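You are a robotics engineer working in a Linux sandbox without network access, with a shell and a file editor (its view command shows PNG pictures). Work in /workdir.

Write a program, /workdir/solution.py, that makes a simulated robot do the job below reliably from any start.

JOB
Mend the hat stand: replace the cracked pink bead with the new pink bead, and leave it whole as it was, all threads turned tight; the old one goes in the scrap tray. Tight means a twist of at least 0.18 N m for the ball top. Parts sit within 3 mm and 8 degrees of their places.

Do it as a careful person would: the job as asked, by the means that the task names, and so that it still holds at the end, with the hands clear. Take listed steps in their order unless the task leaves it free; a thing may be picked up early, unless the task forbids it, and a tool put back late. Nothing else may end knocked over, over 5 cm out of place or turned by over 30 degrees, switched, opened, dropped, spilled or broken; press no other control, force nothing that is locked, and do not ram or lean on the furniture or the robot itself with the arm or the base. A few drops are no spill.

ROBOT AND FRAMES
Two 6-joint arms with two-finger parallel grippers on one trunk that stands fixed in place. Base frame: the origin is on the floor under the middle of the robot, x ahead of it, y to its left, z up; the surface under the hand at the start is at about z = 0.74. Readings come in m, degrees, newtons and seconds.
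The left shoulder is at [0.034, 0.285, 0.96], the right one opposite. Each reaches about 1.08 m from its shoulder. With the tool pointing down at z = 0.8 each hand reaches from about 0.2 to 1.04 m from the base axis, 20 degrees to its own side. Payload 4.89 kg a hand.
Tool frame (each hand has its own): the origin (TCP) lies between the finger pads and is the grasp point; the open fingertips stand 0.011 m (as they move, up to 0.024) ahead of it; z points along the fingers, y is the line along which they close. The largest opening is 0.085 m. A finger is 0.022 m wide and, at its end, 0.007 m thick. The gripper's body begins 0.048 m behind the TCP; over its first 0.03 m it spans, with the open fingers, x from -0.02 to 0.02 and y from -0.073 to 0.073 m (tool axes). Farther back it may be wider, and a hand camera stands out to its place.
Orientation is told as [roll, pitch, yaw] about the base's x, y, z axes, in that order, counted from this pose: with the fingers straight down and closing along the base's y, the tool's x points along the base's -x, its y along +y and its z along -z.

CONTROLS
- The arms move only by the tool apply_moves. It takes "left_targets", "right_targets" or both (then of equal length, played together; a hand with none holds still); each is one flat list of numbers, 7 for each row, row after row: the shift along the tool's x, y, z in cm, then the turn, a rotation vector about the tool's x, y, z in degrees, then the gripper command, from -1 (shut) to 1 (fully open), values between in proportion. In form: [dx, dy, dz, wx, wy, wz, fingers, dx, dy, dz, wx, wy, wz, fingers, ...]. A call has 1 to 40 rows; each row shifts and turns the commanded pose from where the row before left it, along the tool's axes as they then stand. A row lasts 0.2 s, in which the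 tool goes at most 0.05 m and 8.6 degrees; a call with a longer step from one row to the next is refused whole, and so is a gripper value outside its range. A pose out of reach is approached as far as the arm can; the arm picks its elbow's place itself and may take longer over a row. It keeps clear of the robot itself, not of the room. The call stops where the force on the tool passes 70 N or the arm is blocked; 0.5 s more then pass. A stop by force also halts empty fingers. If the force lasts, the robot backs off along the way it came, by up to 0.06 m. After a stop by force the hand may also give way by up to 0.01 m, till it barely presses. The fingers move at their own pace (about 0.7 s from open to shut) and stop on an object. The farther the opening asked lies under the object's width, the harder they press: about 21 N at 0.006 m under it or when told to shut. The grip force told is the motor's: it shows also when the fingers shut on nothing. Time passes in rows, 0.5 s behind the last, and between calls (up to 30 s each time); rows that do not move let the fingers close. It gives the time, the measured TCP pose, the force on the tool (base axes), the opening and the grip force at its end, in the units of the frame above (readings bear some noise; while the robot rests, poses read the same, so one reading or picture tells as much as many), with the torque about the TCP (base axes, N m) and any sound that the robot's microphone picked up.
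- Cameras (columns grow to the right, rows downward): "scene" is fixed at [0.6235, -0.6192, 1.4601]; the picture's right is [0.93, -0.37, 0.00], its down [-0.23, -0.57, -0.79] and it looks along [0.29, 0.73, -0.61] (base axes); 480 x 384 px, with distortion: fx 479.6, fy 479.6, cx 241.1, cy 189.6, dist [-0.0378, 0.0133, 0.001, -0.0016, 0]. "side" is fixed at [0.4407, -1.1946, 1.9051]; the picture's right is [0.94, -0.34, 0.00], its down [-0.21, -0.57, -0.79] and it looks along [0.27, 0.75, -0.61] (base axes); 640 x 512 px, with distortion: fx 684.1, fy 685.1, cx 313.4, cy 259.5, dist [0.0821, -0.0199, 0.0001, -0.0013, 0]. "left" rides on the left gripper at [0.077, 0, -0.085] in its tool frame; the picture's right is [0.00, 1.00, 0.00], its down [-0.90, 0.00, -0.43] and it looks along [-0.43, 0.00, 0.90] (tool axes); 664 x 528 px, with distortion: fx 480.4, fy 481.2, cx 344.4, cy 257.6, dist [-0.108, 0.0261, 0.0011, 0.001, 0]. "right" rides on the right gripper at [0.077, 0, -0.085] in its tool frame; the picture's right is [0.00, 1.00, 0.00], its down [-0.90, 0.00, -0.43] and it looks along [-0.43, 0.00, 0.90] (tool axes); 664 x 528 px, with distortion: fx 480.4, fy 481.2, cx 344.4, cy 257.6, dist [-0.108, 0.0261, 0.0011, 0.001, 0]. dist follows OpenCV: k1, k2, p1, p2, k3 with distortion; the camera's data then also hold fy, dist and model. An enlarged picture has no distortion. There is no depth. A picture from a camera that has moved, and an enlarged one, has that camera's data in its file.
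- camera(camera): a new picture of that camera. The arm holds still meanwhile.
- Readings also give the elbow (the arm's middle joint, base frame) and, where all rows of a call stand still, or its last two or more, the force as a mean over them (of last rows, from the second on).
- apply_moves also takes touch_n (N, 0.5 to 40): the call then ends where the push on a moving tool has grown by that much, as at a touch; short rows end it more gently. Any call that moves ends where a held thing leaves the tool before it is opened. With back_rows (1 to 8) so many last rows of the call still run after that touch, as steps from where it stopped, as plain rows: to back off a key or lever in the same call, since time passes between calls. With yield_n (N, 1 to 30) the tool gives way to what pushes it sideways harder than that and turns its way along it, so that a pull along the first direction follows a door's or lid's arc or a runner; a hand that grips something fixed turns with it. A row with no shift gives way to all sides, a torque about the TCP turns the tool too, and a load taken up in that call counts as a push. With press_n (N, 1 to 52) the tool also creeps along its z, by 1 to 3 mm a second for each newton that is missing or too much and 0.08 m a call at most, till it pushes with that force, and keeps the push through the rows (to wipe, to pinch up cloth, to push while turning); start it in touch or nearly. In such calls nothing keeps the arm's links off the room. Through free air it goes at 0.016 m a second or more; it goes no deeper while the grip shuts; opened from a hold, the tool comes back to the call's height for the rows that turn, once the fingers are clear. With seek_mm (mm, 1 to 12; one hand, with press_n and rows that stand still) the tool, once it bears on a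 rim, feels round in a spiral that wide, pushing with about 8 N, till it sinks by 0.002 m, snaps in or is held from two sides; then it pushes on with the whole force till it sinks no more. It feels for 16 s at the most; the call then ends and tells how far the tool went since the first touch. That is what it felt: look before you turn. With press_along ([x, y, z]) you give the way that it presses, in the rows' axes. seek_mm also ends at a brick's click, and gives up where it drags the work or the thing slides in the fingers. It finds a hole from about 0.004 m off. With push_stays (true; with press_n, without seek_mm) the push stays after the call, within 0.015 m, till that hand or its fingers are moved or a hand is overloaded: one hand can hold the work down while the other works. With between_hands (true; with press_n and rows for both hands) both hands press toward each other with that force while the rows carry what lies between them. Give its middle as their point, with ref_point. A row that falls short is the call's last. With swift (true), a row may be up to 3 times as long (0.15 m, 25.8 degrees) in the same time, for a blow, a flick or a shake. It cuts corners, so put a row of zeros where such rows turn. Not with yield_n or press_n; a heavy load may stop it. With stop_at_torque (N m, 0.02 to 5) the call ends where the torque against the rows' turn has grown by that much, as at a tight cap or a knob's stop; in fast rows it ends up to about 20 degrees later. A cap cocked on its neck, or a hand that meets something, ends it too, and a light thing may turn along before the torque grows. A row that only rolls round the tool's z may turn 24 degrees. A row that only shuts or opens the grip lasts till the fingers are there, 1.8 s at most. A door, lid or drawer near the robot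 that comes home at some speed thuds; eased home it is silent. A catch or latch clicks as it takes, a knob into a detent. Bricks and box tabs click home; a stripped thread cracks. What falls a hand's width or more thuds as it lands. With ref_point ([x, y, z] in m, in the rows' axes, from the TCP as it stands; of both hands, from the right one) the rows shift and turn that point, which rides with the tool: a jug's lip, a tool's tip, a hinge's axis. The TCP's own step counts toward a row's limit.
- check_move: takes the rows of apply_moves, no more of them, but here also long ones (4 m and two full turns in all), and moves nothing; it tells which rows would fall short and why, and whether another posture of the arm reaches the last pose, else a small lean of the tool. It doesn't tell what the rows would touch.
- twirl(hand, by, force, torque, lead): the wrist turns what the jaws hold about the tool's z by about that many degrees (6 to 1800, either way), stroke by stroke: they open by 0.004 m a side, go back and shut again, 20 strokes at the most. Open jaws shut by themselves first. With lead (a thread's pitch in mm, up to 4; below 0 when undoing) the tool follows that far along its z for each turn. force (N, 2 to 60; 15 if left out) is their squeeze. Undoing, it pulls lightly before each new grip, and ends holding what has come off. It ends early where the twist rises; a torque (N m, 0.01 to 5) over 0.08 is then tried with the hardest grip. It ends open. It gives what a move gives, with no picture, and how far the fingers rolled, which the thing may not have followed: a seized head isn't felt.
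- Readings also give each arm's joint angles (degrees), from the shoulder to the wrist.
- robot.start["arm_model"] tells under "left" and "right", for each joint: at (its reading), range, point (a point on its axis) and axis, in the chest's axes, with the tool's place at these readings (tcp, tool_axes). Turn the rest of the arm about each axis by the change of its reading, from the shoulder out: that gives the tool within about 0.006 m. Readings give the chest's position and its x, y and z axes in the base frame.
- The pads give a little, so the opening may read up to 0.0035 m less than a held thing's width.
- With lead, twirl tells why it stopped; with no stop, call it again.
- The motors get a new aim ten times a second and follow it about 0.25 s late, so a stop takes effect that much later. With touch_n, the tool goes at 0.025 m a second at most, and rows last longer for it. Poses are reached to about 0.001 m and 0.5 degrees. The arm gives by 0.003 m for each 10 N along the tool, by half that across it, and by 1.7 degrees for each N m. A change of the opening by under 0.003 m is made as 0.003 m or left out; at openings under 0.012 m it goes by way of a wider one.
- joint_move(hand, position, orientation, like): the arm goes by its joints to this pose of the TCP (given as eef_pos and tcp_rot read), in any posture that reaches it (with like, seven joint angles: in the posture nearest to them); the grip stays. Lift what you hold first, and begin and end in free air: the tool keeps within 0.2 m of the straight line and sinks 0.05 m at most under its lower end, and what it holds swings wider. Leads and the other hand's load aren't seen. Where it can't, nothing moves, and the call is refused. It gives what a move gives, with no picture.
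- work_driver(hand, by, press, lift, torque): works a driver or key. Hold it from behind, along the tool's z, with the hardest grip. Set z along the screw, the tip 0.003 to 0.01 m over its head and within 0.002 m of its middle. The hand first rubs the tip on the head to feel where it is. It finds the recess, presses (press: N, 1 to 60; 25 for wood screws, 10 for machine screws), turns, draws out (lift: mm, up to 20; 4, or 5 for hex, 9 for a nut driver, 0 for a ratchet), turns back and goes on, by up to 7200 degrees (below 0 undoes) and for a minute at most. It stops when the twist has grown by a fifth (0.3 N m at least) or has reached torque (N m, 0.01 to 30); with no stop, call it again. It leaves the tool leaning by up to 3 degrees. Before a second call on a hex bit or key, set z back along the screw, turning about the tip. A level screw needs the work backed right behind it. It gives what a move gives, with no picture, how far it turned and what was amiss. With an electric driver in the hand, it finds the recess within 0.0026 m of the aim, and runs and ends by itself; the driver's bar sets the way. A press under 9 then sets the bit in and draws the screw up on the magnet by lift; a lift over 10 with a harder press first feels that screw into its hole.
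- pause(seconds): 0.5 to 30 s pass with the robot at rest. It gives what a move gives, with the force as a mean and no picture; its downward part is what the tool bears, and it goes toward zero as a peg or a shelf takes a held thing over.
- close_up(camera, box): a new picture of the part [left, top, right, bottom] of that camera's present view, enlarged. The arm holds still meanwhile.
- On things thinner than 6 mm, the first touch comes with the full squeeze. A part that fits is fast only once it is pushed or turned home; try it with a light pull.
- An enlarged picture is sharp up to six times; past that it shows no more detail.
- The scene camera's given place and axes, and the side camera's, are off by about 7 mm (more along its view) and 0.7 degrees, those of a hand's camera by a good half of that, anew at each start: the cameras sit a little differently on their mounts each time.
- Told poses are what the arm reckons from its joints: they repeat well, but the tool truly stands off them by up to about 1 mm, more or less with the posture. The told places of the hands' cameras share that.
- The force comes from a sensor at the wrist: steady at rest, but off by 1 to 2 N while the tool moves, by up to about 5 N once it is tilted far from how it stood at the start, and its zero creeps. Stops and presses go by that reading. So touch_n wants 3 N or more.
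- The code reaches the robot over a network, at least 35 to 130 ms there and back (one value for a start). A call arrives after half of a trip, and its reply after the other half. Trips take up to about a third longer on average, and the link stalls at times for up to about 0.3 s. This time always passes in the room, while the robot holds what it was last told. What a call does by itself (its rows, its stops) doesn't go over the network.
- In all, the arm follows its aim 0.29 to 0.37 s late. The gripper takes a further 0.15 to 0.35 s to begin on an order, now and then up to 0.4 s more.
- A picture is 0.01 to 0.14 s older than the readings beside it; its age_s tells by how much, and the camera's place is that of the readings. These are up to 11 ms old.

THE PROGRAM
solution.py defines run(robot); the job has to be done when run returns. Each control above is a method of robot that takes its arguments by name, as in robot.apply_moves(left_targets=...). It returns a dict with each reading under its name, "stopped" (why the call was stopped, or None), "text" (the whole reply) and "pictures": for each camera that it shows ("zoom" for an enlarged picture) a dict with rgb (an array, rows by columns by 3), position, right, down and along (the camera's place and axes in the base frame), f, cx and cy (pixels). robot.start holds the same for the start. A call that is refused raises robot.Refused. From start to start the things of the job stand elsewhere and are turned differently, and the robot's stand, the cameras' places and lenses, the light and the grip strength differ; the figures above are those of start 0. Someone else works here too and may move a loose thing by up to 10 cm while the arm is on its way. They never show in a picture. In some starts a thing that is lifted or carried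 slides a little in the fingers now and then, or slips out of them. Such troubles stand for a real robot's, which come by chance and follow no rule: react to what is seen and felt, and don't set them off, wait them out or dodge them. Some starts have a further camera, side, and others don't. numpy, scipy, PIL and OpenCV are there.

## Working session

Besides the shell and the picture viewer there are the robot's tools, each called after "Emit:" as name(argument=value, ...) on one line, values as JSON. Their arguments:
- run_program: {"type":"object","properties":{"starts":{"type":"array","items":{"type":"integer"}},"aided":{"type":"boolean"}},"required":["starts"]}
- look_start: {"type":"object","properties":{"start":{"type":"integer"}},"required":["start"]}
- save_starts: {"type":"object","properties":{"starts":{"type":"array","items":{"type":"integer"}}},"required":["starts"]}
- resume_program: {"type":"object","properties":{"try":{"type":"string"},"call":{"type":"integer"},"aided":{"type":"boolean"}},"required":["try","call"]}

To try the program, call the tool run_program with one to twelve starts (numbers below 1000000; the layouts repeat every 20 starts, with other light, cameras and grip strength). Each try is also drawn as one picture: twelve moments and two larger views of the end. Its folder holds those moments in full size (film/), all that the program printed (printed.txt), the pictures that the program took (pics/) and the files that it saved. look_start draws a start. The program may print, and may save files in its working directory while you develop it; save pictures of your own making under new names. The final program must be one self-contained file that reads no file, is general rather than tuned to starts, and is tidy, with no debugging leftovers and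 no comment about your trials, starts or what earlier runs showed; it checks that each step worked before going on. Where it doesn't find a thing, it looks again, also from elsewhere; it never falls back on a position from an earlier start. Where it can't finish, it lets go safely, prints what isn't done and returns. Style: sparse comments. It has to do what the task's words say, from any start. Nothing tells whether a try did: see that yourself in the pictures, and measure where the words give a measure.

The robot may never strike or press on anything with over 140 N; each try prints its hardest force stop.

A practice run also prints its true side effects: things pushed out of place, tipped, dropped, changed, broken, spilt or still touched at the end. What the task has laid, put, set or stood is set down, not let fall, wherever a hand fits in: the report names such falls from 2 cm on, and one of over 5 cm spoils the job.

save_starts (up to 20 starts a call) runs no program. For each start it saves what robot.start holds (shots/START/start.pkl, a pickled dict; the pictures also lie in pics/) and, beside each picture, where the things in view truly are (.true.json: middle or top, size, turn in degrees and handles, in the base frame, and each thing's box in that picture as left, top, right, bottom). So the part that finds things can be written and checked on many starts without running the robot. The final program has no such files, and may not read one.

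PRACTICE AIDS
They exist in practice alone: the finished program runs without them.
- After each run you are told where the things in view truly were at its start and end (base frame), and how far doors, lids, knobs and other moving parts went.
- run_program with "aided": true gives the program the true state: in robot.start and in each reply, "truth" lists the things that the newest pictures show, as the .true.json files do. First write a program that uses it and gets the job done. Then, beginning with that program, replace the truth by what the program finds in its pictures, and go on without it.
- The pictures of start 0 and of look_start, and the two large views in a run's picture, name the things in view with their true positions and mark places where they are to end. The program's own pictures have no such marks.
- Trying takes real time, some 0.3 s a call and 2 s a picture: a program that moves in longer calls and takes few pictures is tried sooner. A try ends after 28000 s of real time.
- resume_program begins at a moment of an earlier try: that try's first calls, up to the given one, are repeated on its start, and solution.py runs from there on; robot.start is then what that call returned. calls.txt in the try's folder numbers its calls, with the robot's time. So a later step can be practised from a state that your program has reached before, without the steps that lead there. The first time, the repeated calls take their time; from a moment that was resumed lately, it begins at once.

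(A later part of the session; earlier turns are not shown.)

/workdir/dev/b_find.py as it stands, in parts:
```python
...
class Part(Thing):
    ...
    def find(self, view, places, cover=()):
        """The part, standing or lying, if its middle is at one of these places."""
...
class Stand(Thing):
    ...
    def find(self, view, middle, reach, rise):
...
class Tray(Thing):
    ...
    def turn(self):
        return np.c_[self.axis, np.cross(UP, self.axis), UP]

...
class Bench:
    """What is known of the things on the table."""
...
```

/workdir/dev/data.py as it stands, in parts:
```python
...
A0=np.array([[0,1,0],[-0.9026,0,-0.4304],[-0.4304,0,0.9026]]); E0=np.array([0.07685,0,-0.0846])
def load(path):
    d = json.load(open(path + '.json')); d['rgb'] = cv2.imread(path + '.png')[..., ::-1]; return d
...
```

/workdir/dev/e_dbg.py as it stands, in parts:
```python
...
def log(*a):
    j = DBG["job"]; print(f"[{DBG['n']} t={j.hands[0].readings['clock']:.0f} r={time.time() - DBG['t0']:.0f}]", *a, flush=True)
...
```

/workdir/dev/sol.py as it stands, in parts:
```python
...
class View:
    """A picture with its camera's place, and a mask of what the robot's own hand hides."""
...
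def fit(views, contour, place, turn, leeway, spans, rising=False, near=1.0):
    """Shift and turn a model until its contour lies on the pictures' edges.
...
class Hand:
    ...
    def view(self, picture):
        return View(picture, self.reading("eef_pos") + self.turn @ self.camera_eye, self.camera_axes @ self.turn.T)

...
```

Emit:
run_program(starts=[3,1,9,16], aided=true)

```text
start 3: the program ran to its end; ended at 15630 s after 12916 calls; force stops 0; side effects: none; picture: runs/009_start3/film.png
truly, at the start (base frame, m): hat stand foot middle [0.897, -0.105, 0.835], turned -82.0 degrees; white bead middle [0.897, -0.105, 0.785], turned -82.0 degrees; yellow bead middle [0.897, -0.105, 0.821], turned -82.0 degrees; pink bead middle [0.781, 0.16, 0.767], turned 150.0 degrees; teal bead middle [0.897, -0.105, 0.893], turned -82.0 degrees; ball top middle [0.897, -0.105, 0.937], turned -82.0 degrees; cracked pink bead middle [0.897, -0.105, 0.857], turned -82.0 degrees; scrap top [0.754, -0.002, 0.753], turned -178.0 degrees
truly, at the end (base frame, m): hat stand foot middle [0.964, -0.214, 0.835], turned 95.0 degrees; white bead middle [0.964, -0.214, 0.785], turned 94.0 degrees; yellow bead middle [0.964, -0.214, 0.821], turned 94.0 degrees; pink bead middle [0.964, -0.214, 0.857], turned -56.0 degrees; teal bead middle [0.964, -0.214, 0.893], turned 93.0 degrees; ball top middle [0.964, -0.214, 0.937], turned -154.0 degrees; cracked pink bead middle [0.757, 0.003, 0.771], turned -16.0 degrees; scrap top [0.757, 0.001, 0.753], turned -178.0 degrees
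h0.0 T0.24 F[ 2.3 -3.7  2.2] [-118.0, 130.0]
[12824 t=15517 r=26757]   stroke 3@2 stop=False yaw48 lift-0.41 push-0.1 T0.21 F[ 0.2 -3.8  2.1] [-121.0, 127.0]
[12829 t=15523 r=26768]   stroke 3@2 stop=False yaw45 lift-0.42 push-0.5 T0.24 F[ 0.7 -3.2  1.7] [-124.0, 124.0]
[12834 t=15529 r=26780]   stroke 3@2 stop=False yaw42 lift-0.43 push-0.6 T0.20 F[ 0.9 -2.1  1.6] [-127.0, 121.0]
[12839 t=15535 r=26792]   stroke 3@2 stop=False yaw39 lift-0.44 push-0.6 T0.22 F[ 0.5 -3.1  1.6] [-130.0, 118.0]
[12844 t=15541 r=26804]   stroke 3@2 stop=False yaw36 lift-0.45 push0.2 T0.11 F[ 0.4 -0.6  2.4] [-133.0, 115.0]
[12844 t=15541 r=26804]   tighten False T0.11
[12848 t=15545 r=26808]     spot ball top tool[-0.1  0.3  0.6] at[ 965.  -214.2  937.1] s0.80 tilt0.0 err[ 0.  -0.2  0.1] tilt0 w0.0689 F[ 0.1 -3.   2.1]
[12854 t=15553 r=26822]   stroke 120@8 stop=True yaw60 lift-0.24 push0.7 T0.07 F[-0.9 -4.   2.5] [-130.0, 118.0]
[12859 t=15558 r=26827]     spot ball top tool[0.  0.4 1. ] at[ 964.7 -214.8  936.7] s0.80 tilt0.0 err[ 0.7 -0.8 -0.3] tilt0 w0.0697 F[ 0.4 -2.6  1.4]
[12868 t=15570 r=26845]   stroke 25@2 stop=True yaw60 lift-0.57 push0.4 T0.05 F[ 1.8 -3.9  2.1] [-130.0, 118.0]
[12873 t=15576 r=26858]   stroke 3@2 stop=False yaw58 lift-0.58 push0.2 T0.23 F[ 0.1 -2.3  1.9] [-133.0, 116.0]
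[12878 t=15582 r=26870]   stroke 3@2 stop=False yaw54 lift-0.59 push0.2 T0.11 F[-0.1 -4.   1.9] [-136.0, 112.0]
[12883 t=15587 r=26883]   stroke 3@2 stop=False yaw51 lift-0.60 push0.4 T0.26 F[ 1.6 -3.4  2.1] [-139.0, 110.0]
[12888 t=15593 r=26894]   stroke 3@2 stop=False yaw48 lift-0.61 push-0.1 T0.14 F[ 0.9 -0.9  1.6] [-142.0, 106.0]
[12893 t=15599 r=26906]   stroke 3@2 stop=False yaw45 lift-0.62 push0.4 T0.21 F[ 0.  -2.2  2.1] [-145.0, 104.0]
[12898 t=15605 r=26918]   stroke 3@2 stop=False yaw42 lift-0.63 push0.8 T0.16 F[ 0.5 -2.1  2.5] [-148.0, 101.0]
[12903 t=15611 r=26929]   stroke 3@2 stop=False yaw39 lift-0.64 push0.3 T0.22 F[ 0.3 -3.4  2. ] [-151.0, 98.0]
[12908 t=15617 r=26941]   stroke 3@2 stop=False yaw36 lift-0.65 push0.8 T0.10 F[-1.7 -2.5  2.5] [-154.0, 95.0]
[12908 t=15617 r=26941]   tighten False T0.10
[12912 t=15621 r=26945]     spot ball top tool[-0.6  0.4 -0.4] at[ 964.8 -214.5  937. ] s0.78 tilt0.0 err[ 0.8 -0.5 -0. ] tilt0 w0.0697 F[ 0.3 -3.1  2.5]
Setback: the ball top does not get tight
[12912 t=15621 r=26945] ^^^ setback
[12912 t=15621 r=26945] == recover
[12915 t=15626 r=26948] == finish
Not done: the ball top is not screwed back on
[12916 t=15630 r=26950] end

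start 1: the program ran to its end; ended at 6527 s after 5418 calls; force stops 0; side effects: none; picture: runs/009_start1/film.png
truly, at the start (base frame, m): hat stand foot middle [0.871, 0.159, 0.835], turned -112.0 degrees; white bead middle [0.871, 0.159, 0.785], turned -112.0 degrees; yellow bead middle [0.871, 0.159, 0.821], turned -112.0 degrees; pink bead middle [0.741, 0.054, 0.767], turned 178.0 degrees; teal bead middle [0.871, 0.159, 0.893], turned -112.0 degrees; ball top middle [0.871, 0.159, 0.937], turned -112.0 degrees; cracked pink bead middle [0.871, 0.159, 0.857], turned -112.0 degrees; scrap top [0.819, -0.079, 0.753], turned -87.0 degrees
truly, at the end (base frame, m): hat stand foot middle [0.88, 0.174, 0.835], turned 25.0 degrees; white bead middle [0.88, 0.174, 0.785], turned 24.0 degrees; yellow bead middle [0.88, 0.174, 0.821], turned 24.0 degrees; pink bead middle [0.88, 0.174, 0.857], turned -40.0 degrees; teal bead middle [0.88, 0.174, 0.893], turned 21.0 degrees; ball top middle [0.88, 0.174, 0.937], turned -159.0 degrees; cracked pink bead middle [0.82, -0.079, 0.771], turned -125.0 degrees; scrap top [0.82, -0.079, 0.753], turned -87.0 degrees
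, 67.0]
[5323 t=6411 r=11398]   stroke 3@2 stop=False yaw141 lift-0.51 push0.4 T0.14 F[0.3 0.  3.6] [-120.0, 64.0]
[5328 t=6416 r=11410]   stroke 3@2 stop=False yaw138 lift-0.52 push0.0 T0.16 F[0.1 0.8 3.2] [-124.0, 61.0]
[5333 t=6422 r=11422]   stroke 3@2 stop=False yaw135 lift-0.53 push-0.2 T0.14 F[0.3 0.1 3. ] [-126.0, 58.0]
[5338 t=6428 r=11434]   stroke 3@2 stop=False yaw132 lift-0.54 push0.4 T0.19 F[-0.2  0.   3.6] [-130.0, 55.0]
[5343 t=6434 r=11446]   stroke 3@2 stop=False yaw129 lift-0.55 push-0.4 T0.12 F[-0.6  0.6  2.8] [-133.0, 52.0]
[5348 t=6440 r=11457]   stroke 3@2 stop=False yaw126 lift-0.56 push0.1 T0.15 F[0.3 0.3 3.3] [-135.0, 49.0]
[5348 t=6440 r=11457]   tighten False T0.15
[5352 t=6444 r=11461]     spot ball top tool[ 0.   0.1 -0.3] at[880.3 174.2 935.4] s0.78 tilt0.0 err[ 0.3  0.2 -1.6] tilt0 w0.0688 F[-0.3  0.2  3.9]
[5357 t=6451 r=11474]   stroke 300@8 stop=True yaw150 lift-0.56 push-0.2 T0.15 F[0.1 0.8 3.7] [-136.0, 48.0]
[5360 t=6453 r=11477]     spot ball top tool[ 0.   0.  -0.4] at[880.3 174.2 935.5] s0.80 tilt0.0 err[ 0.3  0.2 -1.5] tilt0 w0.0696 F[0.  0.2 3.1]
[5369 t=6465 r=11493]   stroke 25@2 stop=True yaw150 lift-0.45 push1.6 T0.18 F[-0.7  1.1  4.8] [-136.0, 48.0]
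[5374 t=6471 r=11504]   stroke 3@2 stop=False yaw147 lift-0.45 push0.6 T0.18 F[-0.4  0.2  3.8] [-138.0, 46.0]
[5379 t=6476 r=11515]   stroke 3@2 stop=False yaw144 lift-0.46 push-0.1 T0.17 F[-0.4 -0.2  3.1] [-141.0, 43.0]
[5384 t=6482 r=11526]   stroke 3@2 stop=False yaw141 lift-0.47 push-0.3 T0.22 F[0.  0.2 2.9] [-144.0, 40.0]
[5389 t=6488 r=11538]   stroke 3@2 stop=False yaw138 lift-0.48 push-0.3 T0.18 F[ 0.3 -0.1  2.9] [-147.0, 37.0]
[5394 t=6494 r=11549]   stroke 3@2 stop=False yaw135 lift-0.49 push0.6 T0.15 F[-0.2  0.3  3.8] [-150.0, 34.0]
[5399 t=6500 r=11561]   stroke 3@2 stop=False yaw132 lift-0.50 push-0.1 T0.20 F[ 0.1 -0.1  3.1] [-153.0, 31.0]
[5404 t=6505 r=11573]   stroke 3@2 stop=False yaw129 lift-0.51 push0.3 T0.17 F[-0.4  0.4  3.5] [-156.0, 28.0]
[5409 t=6511 r=11583]   stroke 3@2 stop=False yaw126 lift-0.52 push-0.2 T0.19 F[0.1 0.2 3. ] [-159.0, 25.0]
[5409 t=6511 r=11583]   tighten False T0.19
[5414 t=6516 r=11588]     spot ball top tool[-0.7 -0.8  0.7] at[880.  174.9 934.4] s0.75 tilt0.0 err[-0.   0.9 -2.6] tilt0 w0.0688 F[-0.3  0.6  3.5]
Setback: the ball top does not get tight
[5414 t=6516 r=11588] ^^^ setback
[5414 t=6516 r=11588] == recover
[5417 t=6521 r=11590] == finish
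Not done: the ball top is not screwed back on
[5418 t=6527 r=11593] end

start 9: the program ran to its end; ended at 5464 s after 4657 calls; force stops 0; side effects: none; picture: runs/009_start9/film.png
truly, at the start (base frame, m): hat stand foot middle [0.818, 0.035, 0.835], turned -115.0 degrees; white bead middle [0.818, 0.035, 0.785], turned -115.0 degrees; yellow bead middle [0.818, 0.035, 0.821], turned -115.0 degrees; pink bead middle [0.689, -0.003, 0.767], turned -25.0 degrees; teal bead middle [0.818, 0.035, 0.893], turned -115.0 degrees; ball top middle [0.818, 0.035, 0.937], turned -115.0 degrees; cracked pink bead middle [0.818, 0.035, 0.857], turned -115.0 degrees; scrap top [0.777, -0.19, 0.753], turned -88.0 degrees; scrap tray middle [0.777, -0.19, 0.761], turned -88.0 degrees
truly, at the end (base frame, m): hat stand foot middle [0.822, 0.041, 0.835], turned -169.0 degrees; white bead middle [0.822, 0.041, 0.785], turned -169.0 degrees; yellow bead middle [0.822, 0.041, 0.821], turned -169.0 degrees; pink bead middle [0.822, 0.041, 0.857], turned -73.0 degrees; teal bead middle [0.822, 0.041, 0.893], turned -171.0 degrees; ball top middle [0.822, 0.041, 0.937], turned -16.0 degrees; cracked pink bead middle [0.776, -0.191, 0.771], turned -110.0 degrees; scrap top [0.778, -0.19, 0.753], turned -88.0 degrees
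[27.0, -126.0]
[4562 t=5352 r=9248]   stroke 3@2 stop=False yaw142 lift-0.76 push0.0 T0.21 F[ 0.4 -1.4  2.4] [24.0, -129.0]
[4567 t=5358 r=9260]   stroke 3@2 stop=False yaw138 lift-0.77 push-0.3 T0.17 F[ 0.3 -0.9  2.1] [21.0, -132.0]
[4572 t=5364 r=9272]   stroke 3@2 stop=False yaw135 lift-0.78 push-0.6 T0.16 F[ 0.3 -1.3  1.8] [18.0, -135.0]
[4577 t=5369 r=9284]   stroke 3@2 stop=False yaw132 lift-0.79 push-0.3 T0.17 F[ 0.1 -1.   2.1] [15.0, -138.0]
[4582 t=5375 r=9295]   stroke 3@2 stop=False yaw129 lift-0.80 push0.2 T0.18 F[ 0.7 -0.9  2.6] [11.0, -141.0]
[4587 t=5380 r=9307]   stroke 3@2 stop=False yaw126 lift-0.81 push-0.3 T0.16 F[ 0.2 -0.5  2.1] [8.0, -144.0]
[4587 t=5380 r=9307]   tighten False T0.16
[4591 t=5384 r=9311]     spot ball top tool[0.1 0.2 0.2] at[821.7  40.9 935.6] s0.83 tilt0.0 err[-0.3 -0.1 -1.4] tilt0 w0.0691 F[ 0.5 -1.1  2.5]
[4600 t=5395 r=9327]   stroke 300@8 stop=True yaw150 lift-0.71 push1.1 T0.23 F[ 0.4 -0.8  3.3] [7.0, -145.0]
[4603 t=5397 r=9330]     spot ball top tool[0.3 0.1 0.2] at[821.7  40.6 935.5] s0.84 tilt0.0 err[-0.3 -0.4 -1.5] tilt0 w0.0689 F[ 0.4 -0.6  2.1]
[4609 t=5405 r=9344]   stroke 25@2 stop=True yaw149 lift-0.76 push0.8 T0.19 F[ 1.2 -1.2  3.2] [7.0, -145.0]
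[4614 t=5411 r=9356]   stroke 3@2 stop=False yaw147 lift-0.77 push-0.4 T0.13 F[ 1.  -1.3  2. ] [5.0, -148.0]
[4619 t=5416 r=9368]   stroke 3@2 stop=False yaw144 lift-0.78 push-0.1 T0.15 F[ 0.4 -1.5  2.3] [2.0, -151.0]
[4624 t=5422 r=9379]   stroke 3@2 stop=False yaw141 lift-0.79 push-0.4 T0.16 F[ 0.9 -1.3  2. ] [-1.0, -154.0]
[4629 t=5427 r=9391]   stroke 3@2 stop=False yaw138 lift-0.80 push-0.1 T0.15 F[ 0.9 -1.2  2.3] [-4.0, -157.0]
[4634 t=5433 r=9403]   stroke 3@2 stop=False yaw135 lift-0.81 push-0.1 T0.15 F[ 1.1 -1.1  2.3] [-7.0, -160.0]
[4639 t=5438 r=9415]   stroke 3@2 stop=False yaw132 lift-0.82 push-0.2 T0.20 F[ 1.1 -0.8  2.2] [-10.0, -163.0]
[4644 t=5444 r=9431]   stroke 3@2 stop=False yaw129 lift-0.83 push0.0 T0.05 F[ 0.6 -0.8  2.4] [-13.0, -166.0]
[4649 t=5449 r=9442]   stroke 3@2 stop=False yaw126 lift-0.84 push0.1 T0.08 F[ 0.8 -1.   2.5] [-16.0, -169.0]
[4649 t=5449 r=9442]   tighten False T0.08
[4653 t=5453 r=9447]     spot ball top tool[ 0.2  0.1 -0.1] at[821.9  40.7 935.6] s0.84 tilt0.0 err[-0.1 -0.3 -1.4] tilt0 w0.0689 F[ 0.7 -1.1  2.6]
Setback: the ball top does not get tight
[4653 t=5453 r=9447] ^^^ setback
[4653 t=5453 r=9447] == recover
[4656 t=5458 r=9450] == finish
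Not done: the ball top is not screwed back on
[4657 t=5464 r=9453] end

start 16: the program ran to its end; ended at 6428 s after 5339 calls; force stops 0; side effects: none; picture: runs/009_start16/film.png
truly, at the start (base frame, m): hat stand foot middle [0.908, 0.192, 0.835], turned -102.0 degrees; white bead middle [0.908, 0.192, 0.785], turned -102.0 degrees; yellow bead middle [0.908, 0.192, 0.821], turned -102.0 degrees; pink bead middle [0.989, 0.302, 0.767], turned 135.0 degrees; teal bead middle [0.908, 0.192, 0.893], turned -102.0 degrees; ball top middle [0.908, 0.192, 0.937], turned -102.0 degrees; cracked pink bead middle [0.908, 0.192, 0.857], turned -102.0 degrees; scrap top [0.865, -0.043, 0.753], turned -97.0 degrees
truly, at the end (base frame, m): hat stand foot middle [0.915, 0.196, 0.835], turned -58.0 degrees; white bead middle [0.915, 0.196, 0.785], turned -58.0 degrees; yellow bead middle [0.915, 0.196, 0.821], turned -58.0 degrees; pink bead middle [0.915, 0.196, 0.857], turned -150.0 degrees; teal bead middle [0.915, 0.196, 0.893], turned -56.0 degrees; ball top middle [0.915, 0.196, 0.937], turned 129.0 degrees; cracked pink bead middle [0.865, -0.045, 0.771], turned -122.0 degrees; scrap top [0.865, -0.043, 0.753], turned -97.0 degrees
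239 t=6307 r=11290]   stroke 3@2 stop=False yaw142 lift0.04 push-0.1 T0.19 F[ 0.4  0.2 -0.5] [167.0, -22.0]
[5244 t=6313 r=11300]   stroke 3@2 stop=False yaw139 lift0.03 push-0.6 T0.21 F[ 0.3 -0.1 -1. ] [164.0, -25.0]
[5249 t=6319 r=11311]   stroke 3@2 stop=False yaw136 lift0.02 push-0.2 T0.11 F[-0.5  0.8 -0.6] [161.0, -28.0]
[5254 t=6324 r=11323]   stroke 3@2 stop=False yaw133 lift0.01 push-0.2 T0.17 F[-0.6 -0.3 -0.6] [158.0, -31.0]
[5259 t=6330 r=11334]   stroke 3@2 stop=False yaw130 lift-0.00 push-0.2 T0.16 F[-0.3  0.4 -0.6] [155.0, -34.0]
[5264 t=6336 r=11347]   stroke 3@2 stop=False yaw126 lift-0.01 push-0.1 T0.14 F[ 0.3 -0.1 -0.5] [152.0, -37.0]
[5264 t=6336 r=11347]   tighten False T0.14
[5269 t=6340 r=11352]     spot ball top tool[ 0.5 -0.  -0.6] at[915.1 196.4 935.2] s0.78 tilt0.0 err[ 0.1  0.4 -1.8] tilt0 w0.0692 F[ 0.6 -0.5 -0.6]
[5278 t=6352 r=11366]   stroke 300@8 stop=True yaw149 lift0.13 push2.1 T0.07 F[-0.3 -0.2  1.2] [152.0, -36.0]
[5282 t=6356 r=11370]     spot ball top tool[-0.7 -0.7  0.3] at[915.  197.  935.2] s0.78 tilt0.0 err[ 0.   1.  -1.8] tilt0 w0.0696 F[-0.1  0.6 -0.3]
[5291 t=6368 r=11386]   stroke 25@2 stop=True yaw150 lift0.18 push0.4 T0.20 F[-0.1  0.5 -0.4] [152.0, -36.0]
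[5296 t=6373 r=11396]   stroke 3@2 stop=False yaw148 lift0.17 push0.1 T0.18 F[-0.1  0.  -0.7] [150.0, -38.0]
[5301 t=6379 r=11407]   stroke 3@2 stop=False yaw145 lift0.16 push-0.2 T0.18 F[ 0.  -0.3 -1. ] [147.0, -41.0]
[5306 t=6385 r=11418]   stroke 3@2 stop=False yaw142 lift0.15 push0.1 T0.14 F[ 0.5 -0.3 -0.7] [144.0, -44.0]
[5311 t=6390 r=11429]   stroke 3@2 stop=False yaw139 lift0.14 push-0.2 T0.18 F[-0.5 -0.3 -1. ] [141.0, -47.0]
[5316 t=6396 r=11440]   stroke 3@2 stop=False yaw136 lift0.13 push0.3 T0.17 F[ 0.8 -0.8 -0.5] [138.0, -50.0]
[5321 t=6402 r=11451]   stroke 3@2 stop=False yaw133 lift0.12 push0.4 T0.18 F[ 0.3  0.  -0.4] [135.0, -53.0]
[5326 t=6408 r=11461]   stroke 3@2 stop=False yaw129 lift0.11 push0.5 T0.17 F[ 0.7 -0.8 -0.3] [132.0, -56.0]
[5331 t=6413 r=11471]   stroke 3@2 stop=False yaw127 lift0.10 push0.6 T0.20 F[-0.2  0.1 -0.2] [130.0, -58.0]
[5331 t=6413 r=11471]   tighten False T0.20
[5335 t=6417 r=11475]     spot ball top tool[ 0.3  0.  -0.4] at[915.1 196.6 935.1] s0.75 tilt0.0 err[ 0.1  0.6 -1.9] tilt0 w0.0692 F[ 0.8 -0.7 -0.3]
Setback: the ball top does not get tight
[5335 t=6417 r=11475] ^^^ setback
[5335 t=6417 r=11475] == recover
[5338 t=6422 r=11478] == finish
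Not done: the ball top is not screwed back on
[5339 t=6428 r=11480] end
```

```bash
cd /workdir; for s in 1 9; do echo "--- $s"; grep -n "== put_ball_on" runs/009_start$s/printed.txt | head -3; n=$(grep -n "== put_ball_on" runs/009_start$s/printed.txt | head -1 | cut -d: -f1); sed -n "$n,+48p" runs/009_start$s/printed.txt | cut -c1-170 | grep -v "spot ball top.*w0.06"; done
```

```text
--- 1
86:[266 t=376 r=542] == put_ball_on
[266 t=376 r=542] == put_ball_on
[266 t=376 r=542]   plan ball top left [842.6 297.3 775.6] y161 p0
[269 t=380 r=545]   put ball top [842.9 297.3 775.3] s0.88 ax[0.0, 0.0, 1.0]  err[0.9 0.3 0.3] tilt0
[269 t=380 r=545]   plan ball top left [842.9 297.3 775.3] y161 p0
[279 t=393 r=557]     spot ball top tool[-0.5  0.   0.9] at[842.3 297.1 817.7] s0.64 tilt0.1 err[ 0.3  0.1 -1.3] tilt0 w0.0544 F[ 0.7  0.2 -0.1]
[282 t=396 r=560]     spot ball top tool[-0.5  0.   1.1] at[831.9 190.2 979.8] s0.73 tilt0.5 err[-0.1  0.2 -1.2] tilt0 w0.0544 F[0.7 0.2 0.5]
[282 t=396 r=561]   put hat stand [870.7 158.7 748.4] s0.86 ax[0.0, 0.0, 1.0]  err[-0.3  0.7] tilt0
[285 t=399 r=564]     spot ball top tool[-0.6  0.   1.3] at[870.4 158.9 963.9] s0.75 tilt0.0 err[ 0.4 -0.1 -1.1] tilt0 w0.0544 F[-0.2  0.4 -0.7]
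[292 t=408 r=578]     spot ball top tool[-0.4  0.   1.3] at[870.4 158.  943.1] s0.73 tilt0.5 err[ 0.4  0.  -0.9] tilt0 w0.0544 F[ 0.1 -0.1  1.3]
[293 t=417 r=606]   stroke 300@8 stop=False yaw-149 lift6.96 push-3.0 T0.01 F[-0.2 -0.7 -3.1] [167.0, -117.0]
[296 t=421 r=618]   comes_off False -0.8
[296 t=421 r=618]   let_go [870.9 158.9 942. ] F [ 0.9  0.8 -0.9]
[297 t=423 r=620] == screw_home 
[308 t=434 r=629]   centre left 0 150 [871.  158.9 942.1] bias [ 0.  -0.  -0.1]  err[ 0.  -0.1 -0.9] tilt0
[316 t=448 r=655]   stroke 300@24 stop=False yaw-150 lift4.99 push4.2 T0.02 F[ 0.9 -0.4  5.5] [-133.0, -117.0]
[328 t=468 r=688]   stroke 300@24 stop=False yaw-150 lift4.19 push3.9 T0.04 F[2.5 0.9 4.7] [-74.0, -117.0]
[336 t=484 r=718]   stroke 300@24 stop=False yaw-150 lift3.06 push4.4 T0.03 F[2.4 1.  4.7] [-14.0, -117.0]
[348 t=503 r=748]   stroke 300@24 stop=False yaw-150 lift2.03 push5.0 T0.01 F[1.4 0.6 5.1] [46.0, -117.0]
[363 t=531 r=803]   stroke 300@8 stop=False yaw-150 lift0.98 push5.3 T0.04 F[0.4 0.2 6. ] [106.0, -117.0]
[378 t=559 r=861]   stroke 300@8 stop=False yaw-150 lift-0.01 push5.0 T0.03 F[-1.4  2.   5.8] [165.0, -117.0]
[392 t=580 r=894]   stroke 300@8 stop=True yaw83 lift-0.22 push0.8 T0.05 F[1.6 2.1 1.1] [98.0, -117.0]
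[406 t=599 r=923]   stroke 25@2 stop=True yaw140 lift-0.08 push1.9 T0.16 F[0.6 0.  2.5] [88.0, -117.0]
[411 t=605 r=938]   stroke 3@2 stop=False yaw137 lift-0.09 push0.0 T0.21 F[0.6 0.3 0.6] [85.0, -119.0]
[416 t=611 r=952]   stroke 3@2 stop=False yaw134 lift-0.10 push-0.4 T0.18 F[0.4 0.1 0.2] [82.0, -122.0]
[421 t=616 r=965]   stroke 3@2 stop=False yaw132 lift-0.11 push-0.6 T0.21 F[0.6 0.  0. ] [79.0, -125.0]
[426 t=622 r=978]   stroke 3@2 stop=False yaw128 lift-0.12 push-0.4 T0.18 F[0.3 0.4 0.2] [76.0, -128.0]
[431 t=628 r=991]   stroke 3@2 stop=False yaw126 lift-0.13 push-0.1 T0.14 F[ 0.3 -0.4  0.5] [73.0, -130.0]
[436 t=634 r=1004]   stroke 3@2 stop=False yaw123 lift-0.14 push-0.7 T0.17 F[ 0.3  0.7 -0.1] [70.0, -133.0]
[441 t=640 r=1016]   stroke 3@2 stop=False yaw119 lift-0.15 push-0.6 T0.10 F[-0.3  0.8  0. ] [67.0, -136.0]
[446 t=645 r=1029]   stroke 3@2 stop=False yaw116 lift-0.16 push-0.2 T0.10 F[ 1.6 -0.4  0.4] [64.0, -139.0]
[446 t=645 r=1029]   tighten False T0.10
[460 t=662 r=1053]   stroke 300@8 stop=True yaw149 lift-0.39 push1.0 T0.20 F[0.7 0.5 1.6] [64.0, -135.0]
[472 t=676 r=1074]   stroke 25@2 stop=True yaw149 lift-0.49 push0.3 T0.12 F[ 0.6 -0.3  0.9] [65.0, -134.0]
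[477 t=682 r=1086]   stroke 3@2 stop=False yaw147 lift-0.50 push-0.4 T0.16 F[ 1.2 -0.4  0.2] [63.0, -136.0]
[482 t=688 r=1098]   stroke 3@2 stop=False yaw143 lift-0.51 push0.5 T0.14 F[0.7 0.3 1.1] [60.0, -139.0]
[487 t=693 r=1110]   stroke 3@2 stop=False yaw141 lift-0.52 push-0.5 T0.12 F[ 0.5 -0.1  0.1] [57.0, -142.0]
--- 9
86:[252 t=357 r=474] == put_ball_on
109:[302 t=431 r=580] == put_ball_on
132:[351 t=504 r=683] == put_ball_on
[252 t=357 r=474] == put_ball_on
[252 t=357 r=474]   plan ball top left [790.4 176.2 775.6] y-178 p0
[255 t=362 r=477]   put ball top [790.3 175.9 775.6] s0.91 ax[-0.0, -0.0, 1.0]  err[-0.7 -0.1  0.6] tilt0
[255 t=362 r=477]   plan ball top left [790.3 175.9 775.6] y-178 p0
[267 t=376 r=490]     spot ball top tool[-0.2  0.   0.7] at[790.6 176.  817.8] s0.76 tilt0.4 err[-0.4  0.  -1.2] tilt0 w0.0543 F[-0.5  0.3 -0.9]
[271 t=389 r=501]     spot ball top tool[-0.3  0.1  0.7] at[782.2  72.5 979.9] s0.76 tilt0.3 err[ 0.2  0.5 -1.1] tilt0 w0.0543 F[-0.5  0.2 -0.7]
[271 t=389 r=501]   put hat stand [816.5  36.1 748.4] s0.89 ax[0.0, 0.0, 1.0]  err[-1.5  1.1] tilt0
[274 t=391 r=504]     spot ball top tool[-0.2  0.1  0.7] at[817.2  36.3 963.9] s0.76 tilt0.3 err[ 0.2  0.3 -1.1] tilt0 w0.0543 F[-0.5  0.  -0.8]
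[281 t=400 r=517]     spot ball top tool[-0.3  0.1  0.9] at[816.2  36.2 944.2] s0.76 tilt0.3 err[ 0.2  0.2 -0.8] tilt3 w0.0543 F[-0.1  0.   0.3]
[282 t=408 r=545]   stroke 300@8 stop=False yaw-150 lift6.96 push0.6 T0.01 F[-1.1 -3.  -0.3] [135.0, -116.0]
[283 t=410 r=549]   comes_off True -0.2
Setback: the thread of the ball top does not take
[283 t=410 r=549] ^^^ setback
[283 t=410 r=549] == recover
[286 t=413 r=559]     spot ball top tool[-0.3  0.1  0.9] at[816.2  36.4 947. ] s0.76 tilt0.1 err[ 0.2  0.4 -1. ] tilt3 w0.0543 F[-0.4  0.1 -1.1]
[289 t=416 r=563]     spot ball top tool[-0.3  0.1  0.9] at[816.4  36.5 970.9] s0.76 tilt0.1 err[ 0.4  0.5 -1.1] tilt3 w0.0543 F[-0.5  0.2 -1.2]
[289 t=416 r=563] == park 
[292 t=419 r=566]     spot ball top tool[-0.4  0.1  0.9] at[785.3 174.9 951.1] s0.76 tilt0.8 err[ 0.3 -0.1 -0.9] tilt4 w0.0543 F[-0.7 -0.1 -0.8]
[292 t=419 r=566]   set_down at [785.3 175.7 748. ]
[295 t=422 r=570]     spot ball top tool[-0.4  0.1  0.9] at[785.1 175.5 820.7] s0.73 tilt0.4 err[ 0.1  0.5 -1.3] tilt3 w0.0543 F[-0.6  0.  -0.2]
[297 t=426 r=574]   let_go [785.5 176.3 774.6] F [-0.4  0.   0.7]
[302 t=431 r=580]   put ball top [786.6 177.1 775.4] s0.89 ax[-0.0, -0.0, 1.0]  err[-0.4  0.1  0.4] tilt0
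[302 t=431 r=580] == put_ball_on
[302 t=431 r=580]   plan ball top left [786.6 177.1 775.4] y-168 p0
[305 t=434 r=582]   put ball top [786.5 177.  775.5] s0.92 ax[0.0, -0.0, 1.0]  err[-0.5 -0.   0.5] tilt0
[305 t=434 r=582]   plan ball top left [786.5 177.  775.5] y-168 p0
[314 t=445 r=594]     spot ball top tool[0.2 0.1 0.1] at[786.8 176.6 818.1] s0.71 tilt0.0 err[-0.2  0.6 -0.9] tilt0 w0.0543 F[-0.4 -0.4 -1. ]
[318 t=457 r=606]     spot ball top tool[-0.   0.1  0.2] at[782.1  72.3 980.2] s0.76 tilt0.3 err[ 0.1  0.3 -0.8] tilt0 w0.0543 F[-0.2  0.  -0.2]
[318 t=457 r=606]   put hat stand [816.2  36.  748.4] s0.82 ax[0.0, 0.0, 1.0]  err[-0.8  1. ] tilt0
[321 t=460 r=609]     spot ball top tool[0.1 0.1 0.2] at[816.4  36.5 963.9] s0.73 tilt0.3 err[ 0.4  0.5 -1.1] tilt0 w0.0543 F[-0.3  0.2 -0.7]
[328 t=469 r=623]     spot ball top tool[0.1 0.1 0.3] at[815.7  36.2 944.3] s0.74 tilt0.1 err[-0.3  0.2 -0.7] tilt4 w0.0543 F[-0.3  0.1  0.5]
[329 t=477 r=651]   stroke 300@8 stop=False yaw-150 lift6.96 push2.1 T0.01 F[-0.8 -3.1  1.1] [135.0, -116.0]
[332 t=482 r=660]   comes_off True -0.1
Setback: the thread of the ball top does not take
[332 t=482 r=660] ^^^ setback
[332 t=482 r=660] == recover
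[335 t=485 r=663]     spot ball top tool[0.1 0.2 0.2] at[816.1  36.  948.1] s0.76 tilt0.3 err[ 0.1 -0.  -0.9] tilt4 w0.0543 F[-0.2 -0.1 -0.9]
[338 t=488 r=666]     spot ball top tool[-0.   0.1  0.4] at[815.6  36.  970.9] s0.76 tilt0.1 err[-0.4 -0.  -1.1] tilt3 w0.0543 F[-0.2 -0.1 -0.7]
[338 t=488 r=666] == park 
[341 t=492 r=670]     spot ball top tool[-0.1  0.1  0.4] at[785.7 176.  952.9] s0.75 tilt0.3 err[-0.3  0.  -1.1] tilt4 w0.0543 F[-0.5  0.5 -0.4]
[341 t=492 r=670]   set_down at [785.3 175.7 748. ]
[344 t=495 r=673]     spot ball top tool[0.  0.1 0.3] at[785.1 175.7 820.8] s0.76 tilt0.3 err[ 0.1 -0.3 -1.2] tilt4 w0.0543 F[-0.7  0.1 -0.2]
[346 t=499 r=678]   let_go [785.7 175.6 774.4] F [-0.5 -0.1  1. ]
[351 t=504 r=683]   put ball top [786.8 176.4 775.3] s0.92 ax[0.0, 0.0, 1.0]  err[-0.2  0.4  0.3] tilt0
[351 t=504 r=683] == put_ball_on
[351 t=504 r=683]   plan ball top left [786.8 176.4 775.3] y-168 p0
[354 t=506 r=685]   put ball top [786.9 175.9 775.8] s0.92 ax[0.0, 0.0, 1.0]  err[-0.1 -0.1  0.8] tilt0
```

```bash
cd /workdir && for s in 3 1 9 16; do echo "--- $s"; grep -E "==|Setback|NOT SEEN|HOLE|SOUND" runs/009_start$s/printed.txt | cut -c1-110 | awk '/screw_home/{c++} c<2' | tr '\n' ';' | sed 's/ r=[0-9]*//g; s/ t=[0-9]*//g'; echo; done
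```

```text
--- 3
[6] == find_missing;[12] == take_ball_off;[269] == park ;[282] == take_bead_off;[297] == park ;[310] == scrap;[339] == put_bead_on new pink bead;[342]   NOT SEEN new pink bead;[376] == put_bead_on teal bead;[408] == put_ball_on;[440] == screw_home ;Setback: the ball top does not get tight;[1063] == recover;
--- 1
[6] == find_missing;[12] == take_ball_off;[140] == park ;[153] == take_bead_off;[165] == park ;[178] == scrap;[203] == put_bead_on new pink bead;[233] == put_bead_on teal bead;[266] == put_ball_on;[297] == screw_home ;Setback: the ball top does not get tight;[584] == recover;
--- 9
[6] == find_missing;[12] == take_ball_off;[122] == park ;[135] == take_bead_off;[150] == park ;[163] == scrap;[189] == put_bead_on new pink bead;[221] == put_bead_on teal bead;[252] == put_ball_on;Setback: the thread of the ball top does not take;[283] == recover;[289] == park ;[302] == put_ball_on;Setback: the thread of the ball top does not take;[332] == recover;[338] == park ;[351] == put_ball_on;[386] == screw_home ;Setback: the ball top does not get tight;[668] == recover;
--- 16
[6] == find_missing;[12] == take_ball_off;[131] == park ;[144] == take_bead_off;[157] == park ;[170] == scrap;[195] == stand_up new pink bead;[195] == examine new pink bead;[198] == put_bead_on new pink bead;[228] == put_bead_on teal bead;[256] == put_ball_on;[290] == screw_home ;Setback: the ball top does not get tight;[561] == recover;
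```

```bash
cd /workdir && du -sh runs/009*; cat >> dev/data.py <<'EOF'
import re
def dumps(run):
    txt=open(run+'/printed.txt').read(); E={m[0]:np.array(m[1].split(),float)/1000 for m in re.findall(r'calib (\w+) True \[([^\]]*)\]',txt)}
    for d in pickle.load(open(run+'/dump.pkl','rb')):
        rgb=cv2.imdecode(d['jpg'],1); w=d['view']
        v=View(dict(rgb=rgb,f=w['focal'][0],fy=w['focal'][1],cx=w['middle'][0],cy=w['middle'][1],dist=w['dist']),w['eye'],w['axes'])
        v.rgb=rgb.astype(np.float32); v.tone=np.log(v.rgb+10); v.red,v.blue=(v.tone[...,k]-v.tone[...,1] for k in (0,2))
        v.open=np.unpackbits(d['open'])[:rgb.shape[0]*rgb.shape[1]].reshape(rgb.shape[:2]).astype(np.float32)
        b=Bench(); allp={p.name:p for p in b.stand.stack+b.loose}; b.stand.stack=[allp[n] for n in d['stack']]; b.loose=[allp[n] for n in d['things'] if n in allp]
        for t in b.things: t.place,t.axis,t.lost=d['things'][t.name]
        b.level,b.level_known,b.stand.lift=d['level'],d['level_known'],d['lift']
        d['R']=v.axes.T@A0; d['E']=E
        yield d,v,b
EOF
cat > dev/t2.py <<'EOF'
from data import *
for run in sys.argv[1:]:
    print(run); txt=open(run+'/printed.txt').read(); side=re.search(r'centre (\w+)',txt)[1]
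    for d,v,b in dumps(run):
        if d['wanted']!='hat stand' or d['n']>450: continue
        st=b.stand; r=b.find(v,st); tcp=v.eye-d['R']@d['E'][side]
        if not r: print(d['n'],'none'); continue
        def contour(view,place,turn):
            shift=place-tcp; un=View.__new__(View); un.eye=tcp+turn.T@(view.eye-place)
            p,n=st.contour(un,r.place,None); return place+(p-tcp)@turn.T, n@turn.T
        out=[]
        for zs in (0.0002,0.002):
            p,T,s=fit([v],contour,tcp,np.eye(3),[0.004,0.004,zs,0.01,0.01,1e-4],(5,3,3,2),near=1.6)
            rv=d['R'].T@Rotation.from_matrix(T).as_rotvec(degrees=True); out.append(f"foot{(r.place+T.T@(p-tcp))*1000} rot{rv} s{s:.2f}")
        print(d['n'],len(st.stack),'tip@',(st.tip-tcp)@d['R']*1000//1,'plain',r.place[:2]*1000,round(r.share,2),*out,d['truth'].get('hat stand foot',{}).get('centre')[:2])
    print(*[l[:130] for l in txt.split('\n')[:400] if 'centre' in l or (re.search('spot (teal|cracked).*w0.06',l))][:7],sep='\n')
EOF
python dev/t2.py runs/009_start9 runs/009_start1
```

```text
127M	runs/009_start1
111M	runs/009_start16
246M	runs/009_start3
111M	runs/009_start9
runs/009_start9
15 5 tip@ [ 7. -1. 97.] plain [819.63  34.56] 0.91 foot[817.95  35.19 748.47] rot[ 0.03 -0.56 -0.02] s0.96 foot[817.81  35.25 748.62] rot[ 0.04 -0.57 -0.03] s0.96 [0.818, 0.035]
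138 4 tip@ [14. -1. 63.] plain [817.88  35.87] 0.75 foot[817.98  35.31 748.84] rot[ 0.3  -0.34  0.21] s0.77 foot[817.83  35.35 749.85] rot[ 0.31 -0.38  0.22] s0.77 [0.818, 0.035]
166 3 tip@ [35. -2. 35.] plain [817.43  35.78] 0.83 foot[817.63  35.4  748.46] rot[ 0.23 -0.27  0.17] s0.85 foot[817.54  35.4  750.12] rot[ 0.25 -0.32  0.18] s0.88 [0.818, 0.035]
207 2 tip@ [48. -2. 59.] plain [817.45  35.7 ] 0.89 foot[817.97  35.08 748.57] rot[ 0.22 -0.28  0.15] s0.92 foot[817.38  35.16 749.65] rot[ 0.22 -0.17  0.15] s0.92 [0.818, 0.035]
221 3 tip@ [34. -2. 35.] plain [816.64  35.52] 0.87 foot[816.58  35.21 748.92] rot[ 0.25 -0.04  0.17] s0.87 foot[816.35  35.23 749.85] rot[ 0.27 -0.    0.19] s0.85 [0.818, 0.035]
239 3 tip@ [49. -2. 61.] plain [816.59  35.89] 0.88 foot[816.23  35.48 748.55] rot[0.22 0.08 0.16] s0.87 foot[815.95  35.48 749.54] rot[0.25 0.06 0.18] s0.82 [0.818, 0.035]
252 4 tip@ [13. -1. 65.] plain [816.54  35.62] 0.82 foot[816.48  35.14 748.8 ] rot[ 0.31 -0.06  0.22] s0.84 foot[816.37  35.14 749.59] rot[ 0.32 -0.07  0.23] s0.85 [0.818, 0.035]
271 4 tip@ [49. -2. 60.] plain [816.5   36.06] 0.89 foot[816.15  35.53 748.72] rot[ 0.39 -0.06  0.  ] s0.92 foot[816.5   35.21 749.77] rot[ 0.38 -0.31  0.  ] s0.92 [0.818, 0.035]
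318 4 tip@ [49. -3. 59.] plain [816.15  35.99] 0.83 foot[815.95  35.37 748.73] rot[ 0.35 -0.2  -0.  ] s0.90 foot[816.25  35.1  749.75] rot[ 0.34 -0.41 -0.  ] s0.89 [0.817, 0.035]
370 4 tip@ [49. -2. 59.] plain [816.17  36.28] 0.86 foot[816.2   35.78 748.7 ] rot[ 0.18 -0.25 -0.  ] s0.86 foot[816.46  35.46 749.71] rot[ 0.19 -0.48 -0.  ] s0.86 [0.816, 0.035]
[29 t=34 r=26]   centre left 0 150 [818.4  35.3 935.6] bias [ 0.1 -0.   0.1]  err[ 0.4  0.3 -1.4] tilt0
[142 t=202 r=285]     spot teal bead tool[-0.1 -0.2  7.7] at[818.1  35.  893.6] s0.88 tilt0.7 err[0.1 0.  0.6] tilt0 w0.0605 F[ 0.
[170 t=239 r=324]     spot cracked pink bead tool[ 0.7 -0.2  7. ] at[818.1  35.2 857.8] s0.88 tilt0.8 err[0.1 0.2 0.8] tilt0 w0.06
[397 t=572 r=777]   centre left 0 150 [816.6  36.1 942.1] bias [-0. -0. -0.]  err[-0.4  0.1 -0.9] tilt0
[694 t=959 r=1441]   centre left 0 150 [816.1  36.5 935.7] bias [ 0.1 -0.2  0.1]  err[ 0.1  0.5 -1.3] tilt0
[1104 t=1425 r=2307]   centre left 0 150 [817.   36.8 935.6] bias [ 0.  -0.2  0.2]  err[ 0.  -0.2 -1.4] tilt0
[1487 t=1861 r=3197]   centre left 0 150 [818.2  37.3 935.3] bias [ 0.  -0.1  0.1]  err[ 0.2  0.3 -1.7] tilt0
runs/009_start1
15 5 tip@ [ 9. -3. 97.] plain [872.08 159.07] 0.97 foot[870.75 159.36 748.69] rot[ 0.03 -0.43 -0.02] s0.97 foot[870.69 159.37 748.75] rot[ 0.03 -0.44 -0.02] s0.96 [0.871, 0.159]
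156 4 tip@ [15.  0. 64.] plain [870.52 158.48] 0.81 foot[870.52 158.01 749.01] rot[ 0.29 -0.14  0.2 ] s0.80 foot[870.36 158.2  750.09] rot[ 0.2  -0.11  0.14] s0.80 [0.871, 0.158]
181 3 tip@ [35.  0. 35.] plain [870.18 158.44] 0.79 foot[870.1  158.27 748.5 ] rot[0.22 0.02 0.15] s0.81 foot[870.11 158.28 750.47] rot[ 0.18 -0.11  0.13] s0.86 [0.871, 0.158]
218 2 tip@ [49. -1. 60.] plain [870.61 158.27] 0.9 foot[870.63 157.94 748.76] rot[ 0.18 -0.1   0.13] s0.91 foot[869.84 158.18 750.2 ] rot[0.17 0.11 0.12] s0.88 [0.871, 0.158]
233 3 tip@ [35.  0. 37.] plain [870.22 158.74] 0.89 foot[869.95 158.44 748.85] rot[0.28 0.11 0.2 ] s0.88 foot[869.74 158.65 750.1 ] rot[0.17 0.17 0.12] s0.89 [0.871, 0.158]
251 3 tip@ [50.  0. 60.] plain [870.47 158.67] 0.92 foot[869.83 158.38 748.71] rot[0.25 0.16 0.18] s0.90 foot[869.38 158.65 750.1 ] rot[0.2  0.2  0.14] s0.94 [0.871, 0.158]
266 4 tip@ [15.  0. 65.] plain [870.44 158.96] 0.88 foot[870.57 158.68 748.81] rot[ 0.12 -0.17  0.08] s0.87 foot[870.3  158.73 750.38] rot[ 0.11 -0.1   0.07] s0.85 [0.871, 0.158]
282 4 tip@ [49.  0. 60.] plain [870.7  158.69] 0.86 foot[870.67 158.74 748.85] rot[-0.03  0.03  0.  ] s0.89 foot[870.99 158.27 750.58] rot[ 0.05 -0.25  0.  ] s0.87 [0.871, 0.158]
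[33 t=40 r=31]   centre left 0 150 [871.3 159.1 935.7] bias [0.2 0.1 0.2]  err[ 0.3  0.1 -1.3] tilt0
[160 t=230 r=387]     spot teal bead tool[0.5 0.1 7.2] at[870.7 158.1 894.1] s0.93 tilt0.5 err[-0.3  0.1  1.1] tilt0 w0.0608 F[-1.
[185 t=265 r=425]     spot cracked pink bead tool[0.9 0.3 6.5] at[870.7 158.  858. ] s0.80 tilt0.5 err[-0.3 -0.   1. ] tilt0 w0.06
[240 t=342 r=506]     spot teal bead tool[-0.8  0.6  7.1] at[861.8 407.5 767.5] s0.96 tilt0.8 err[-0.2  0.5  0.5] tilt0 w0.06 F[-0
[308 t=434 r=629]   centre left 0 150 [871.  158.9 942.1] bias [ 0.  -0.  -0.1]  err[ 0.  -0.1 -0.9] tilt0
[610 t=842 r=1357]   centre left 0 150 [872.5 159.8 935.6] bias [-0.1 -0.1  0. ]  err[ 0.5 -0.2 -1.4] tilt0
[1013 t=1319 r=2273]   centre left 0 150 [872.8 161.4 935.7] bias [-0.1 -0.1 -0.1]  err[-0.2  0.4 -1.3] tilt0
```

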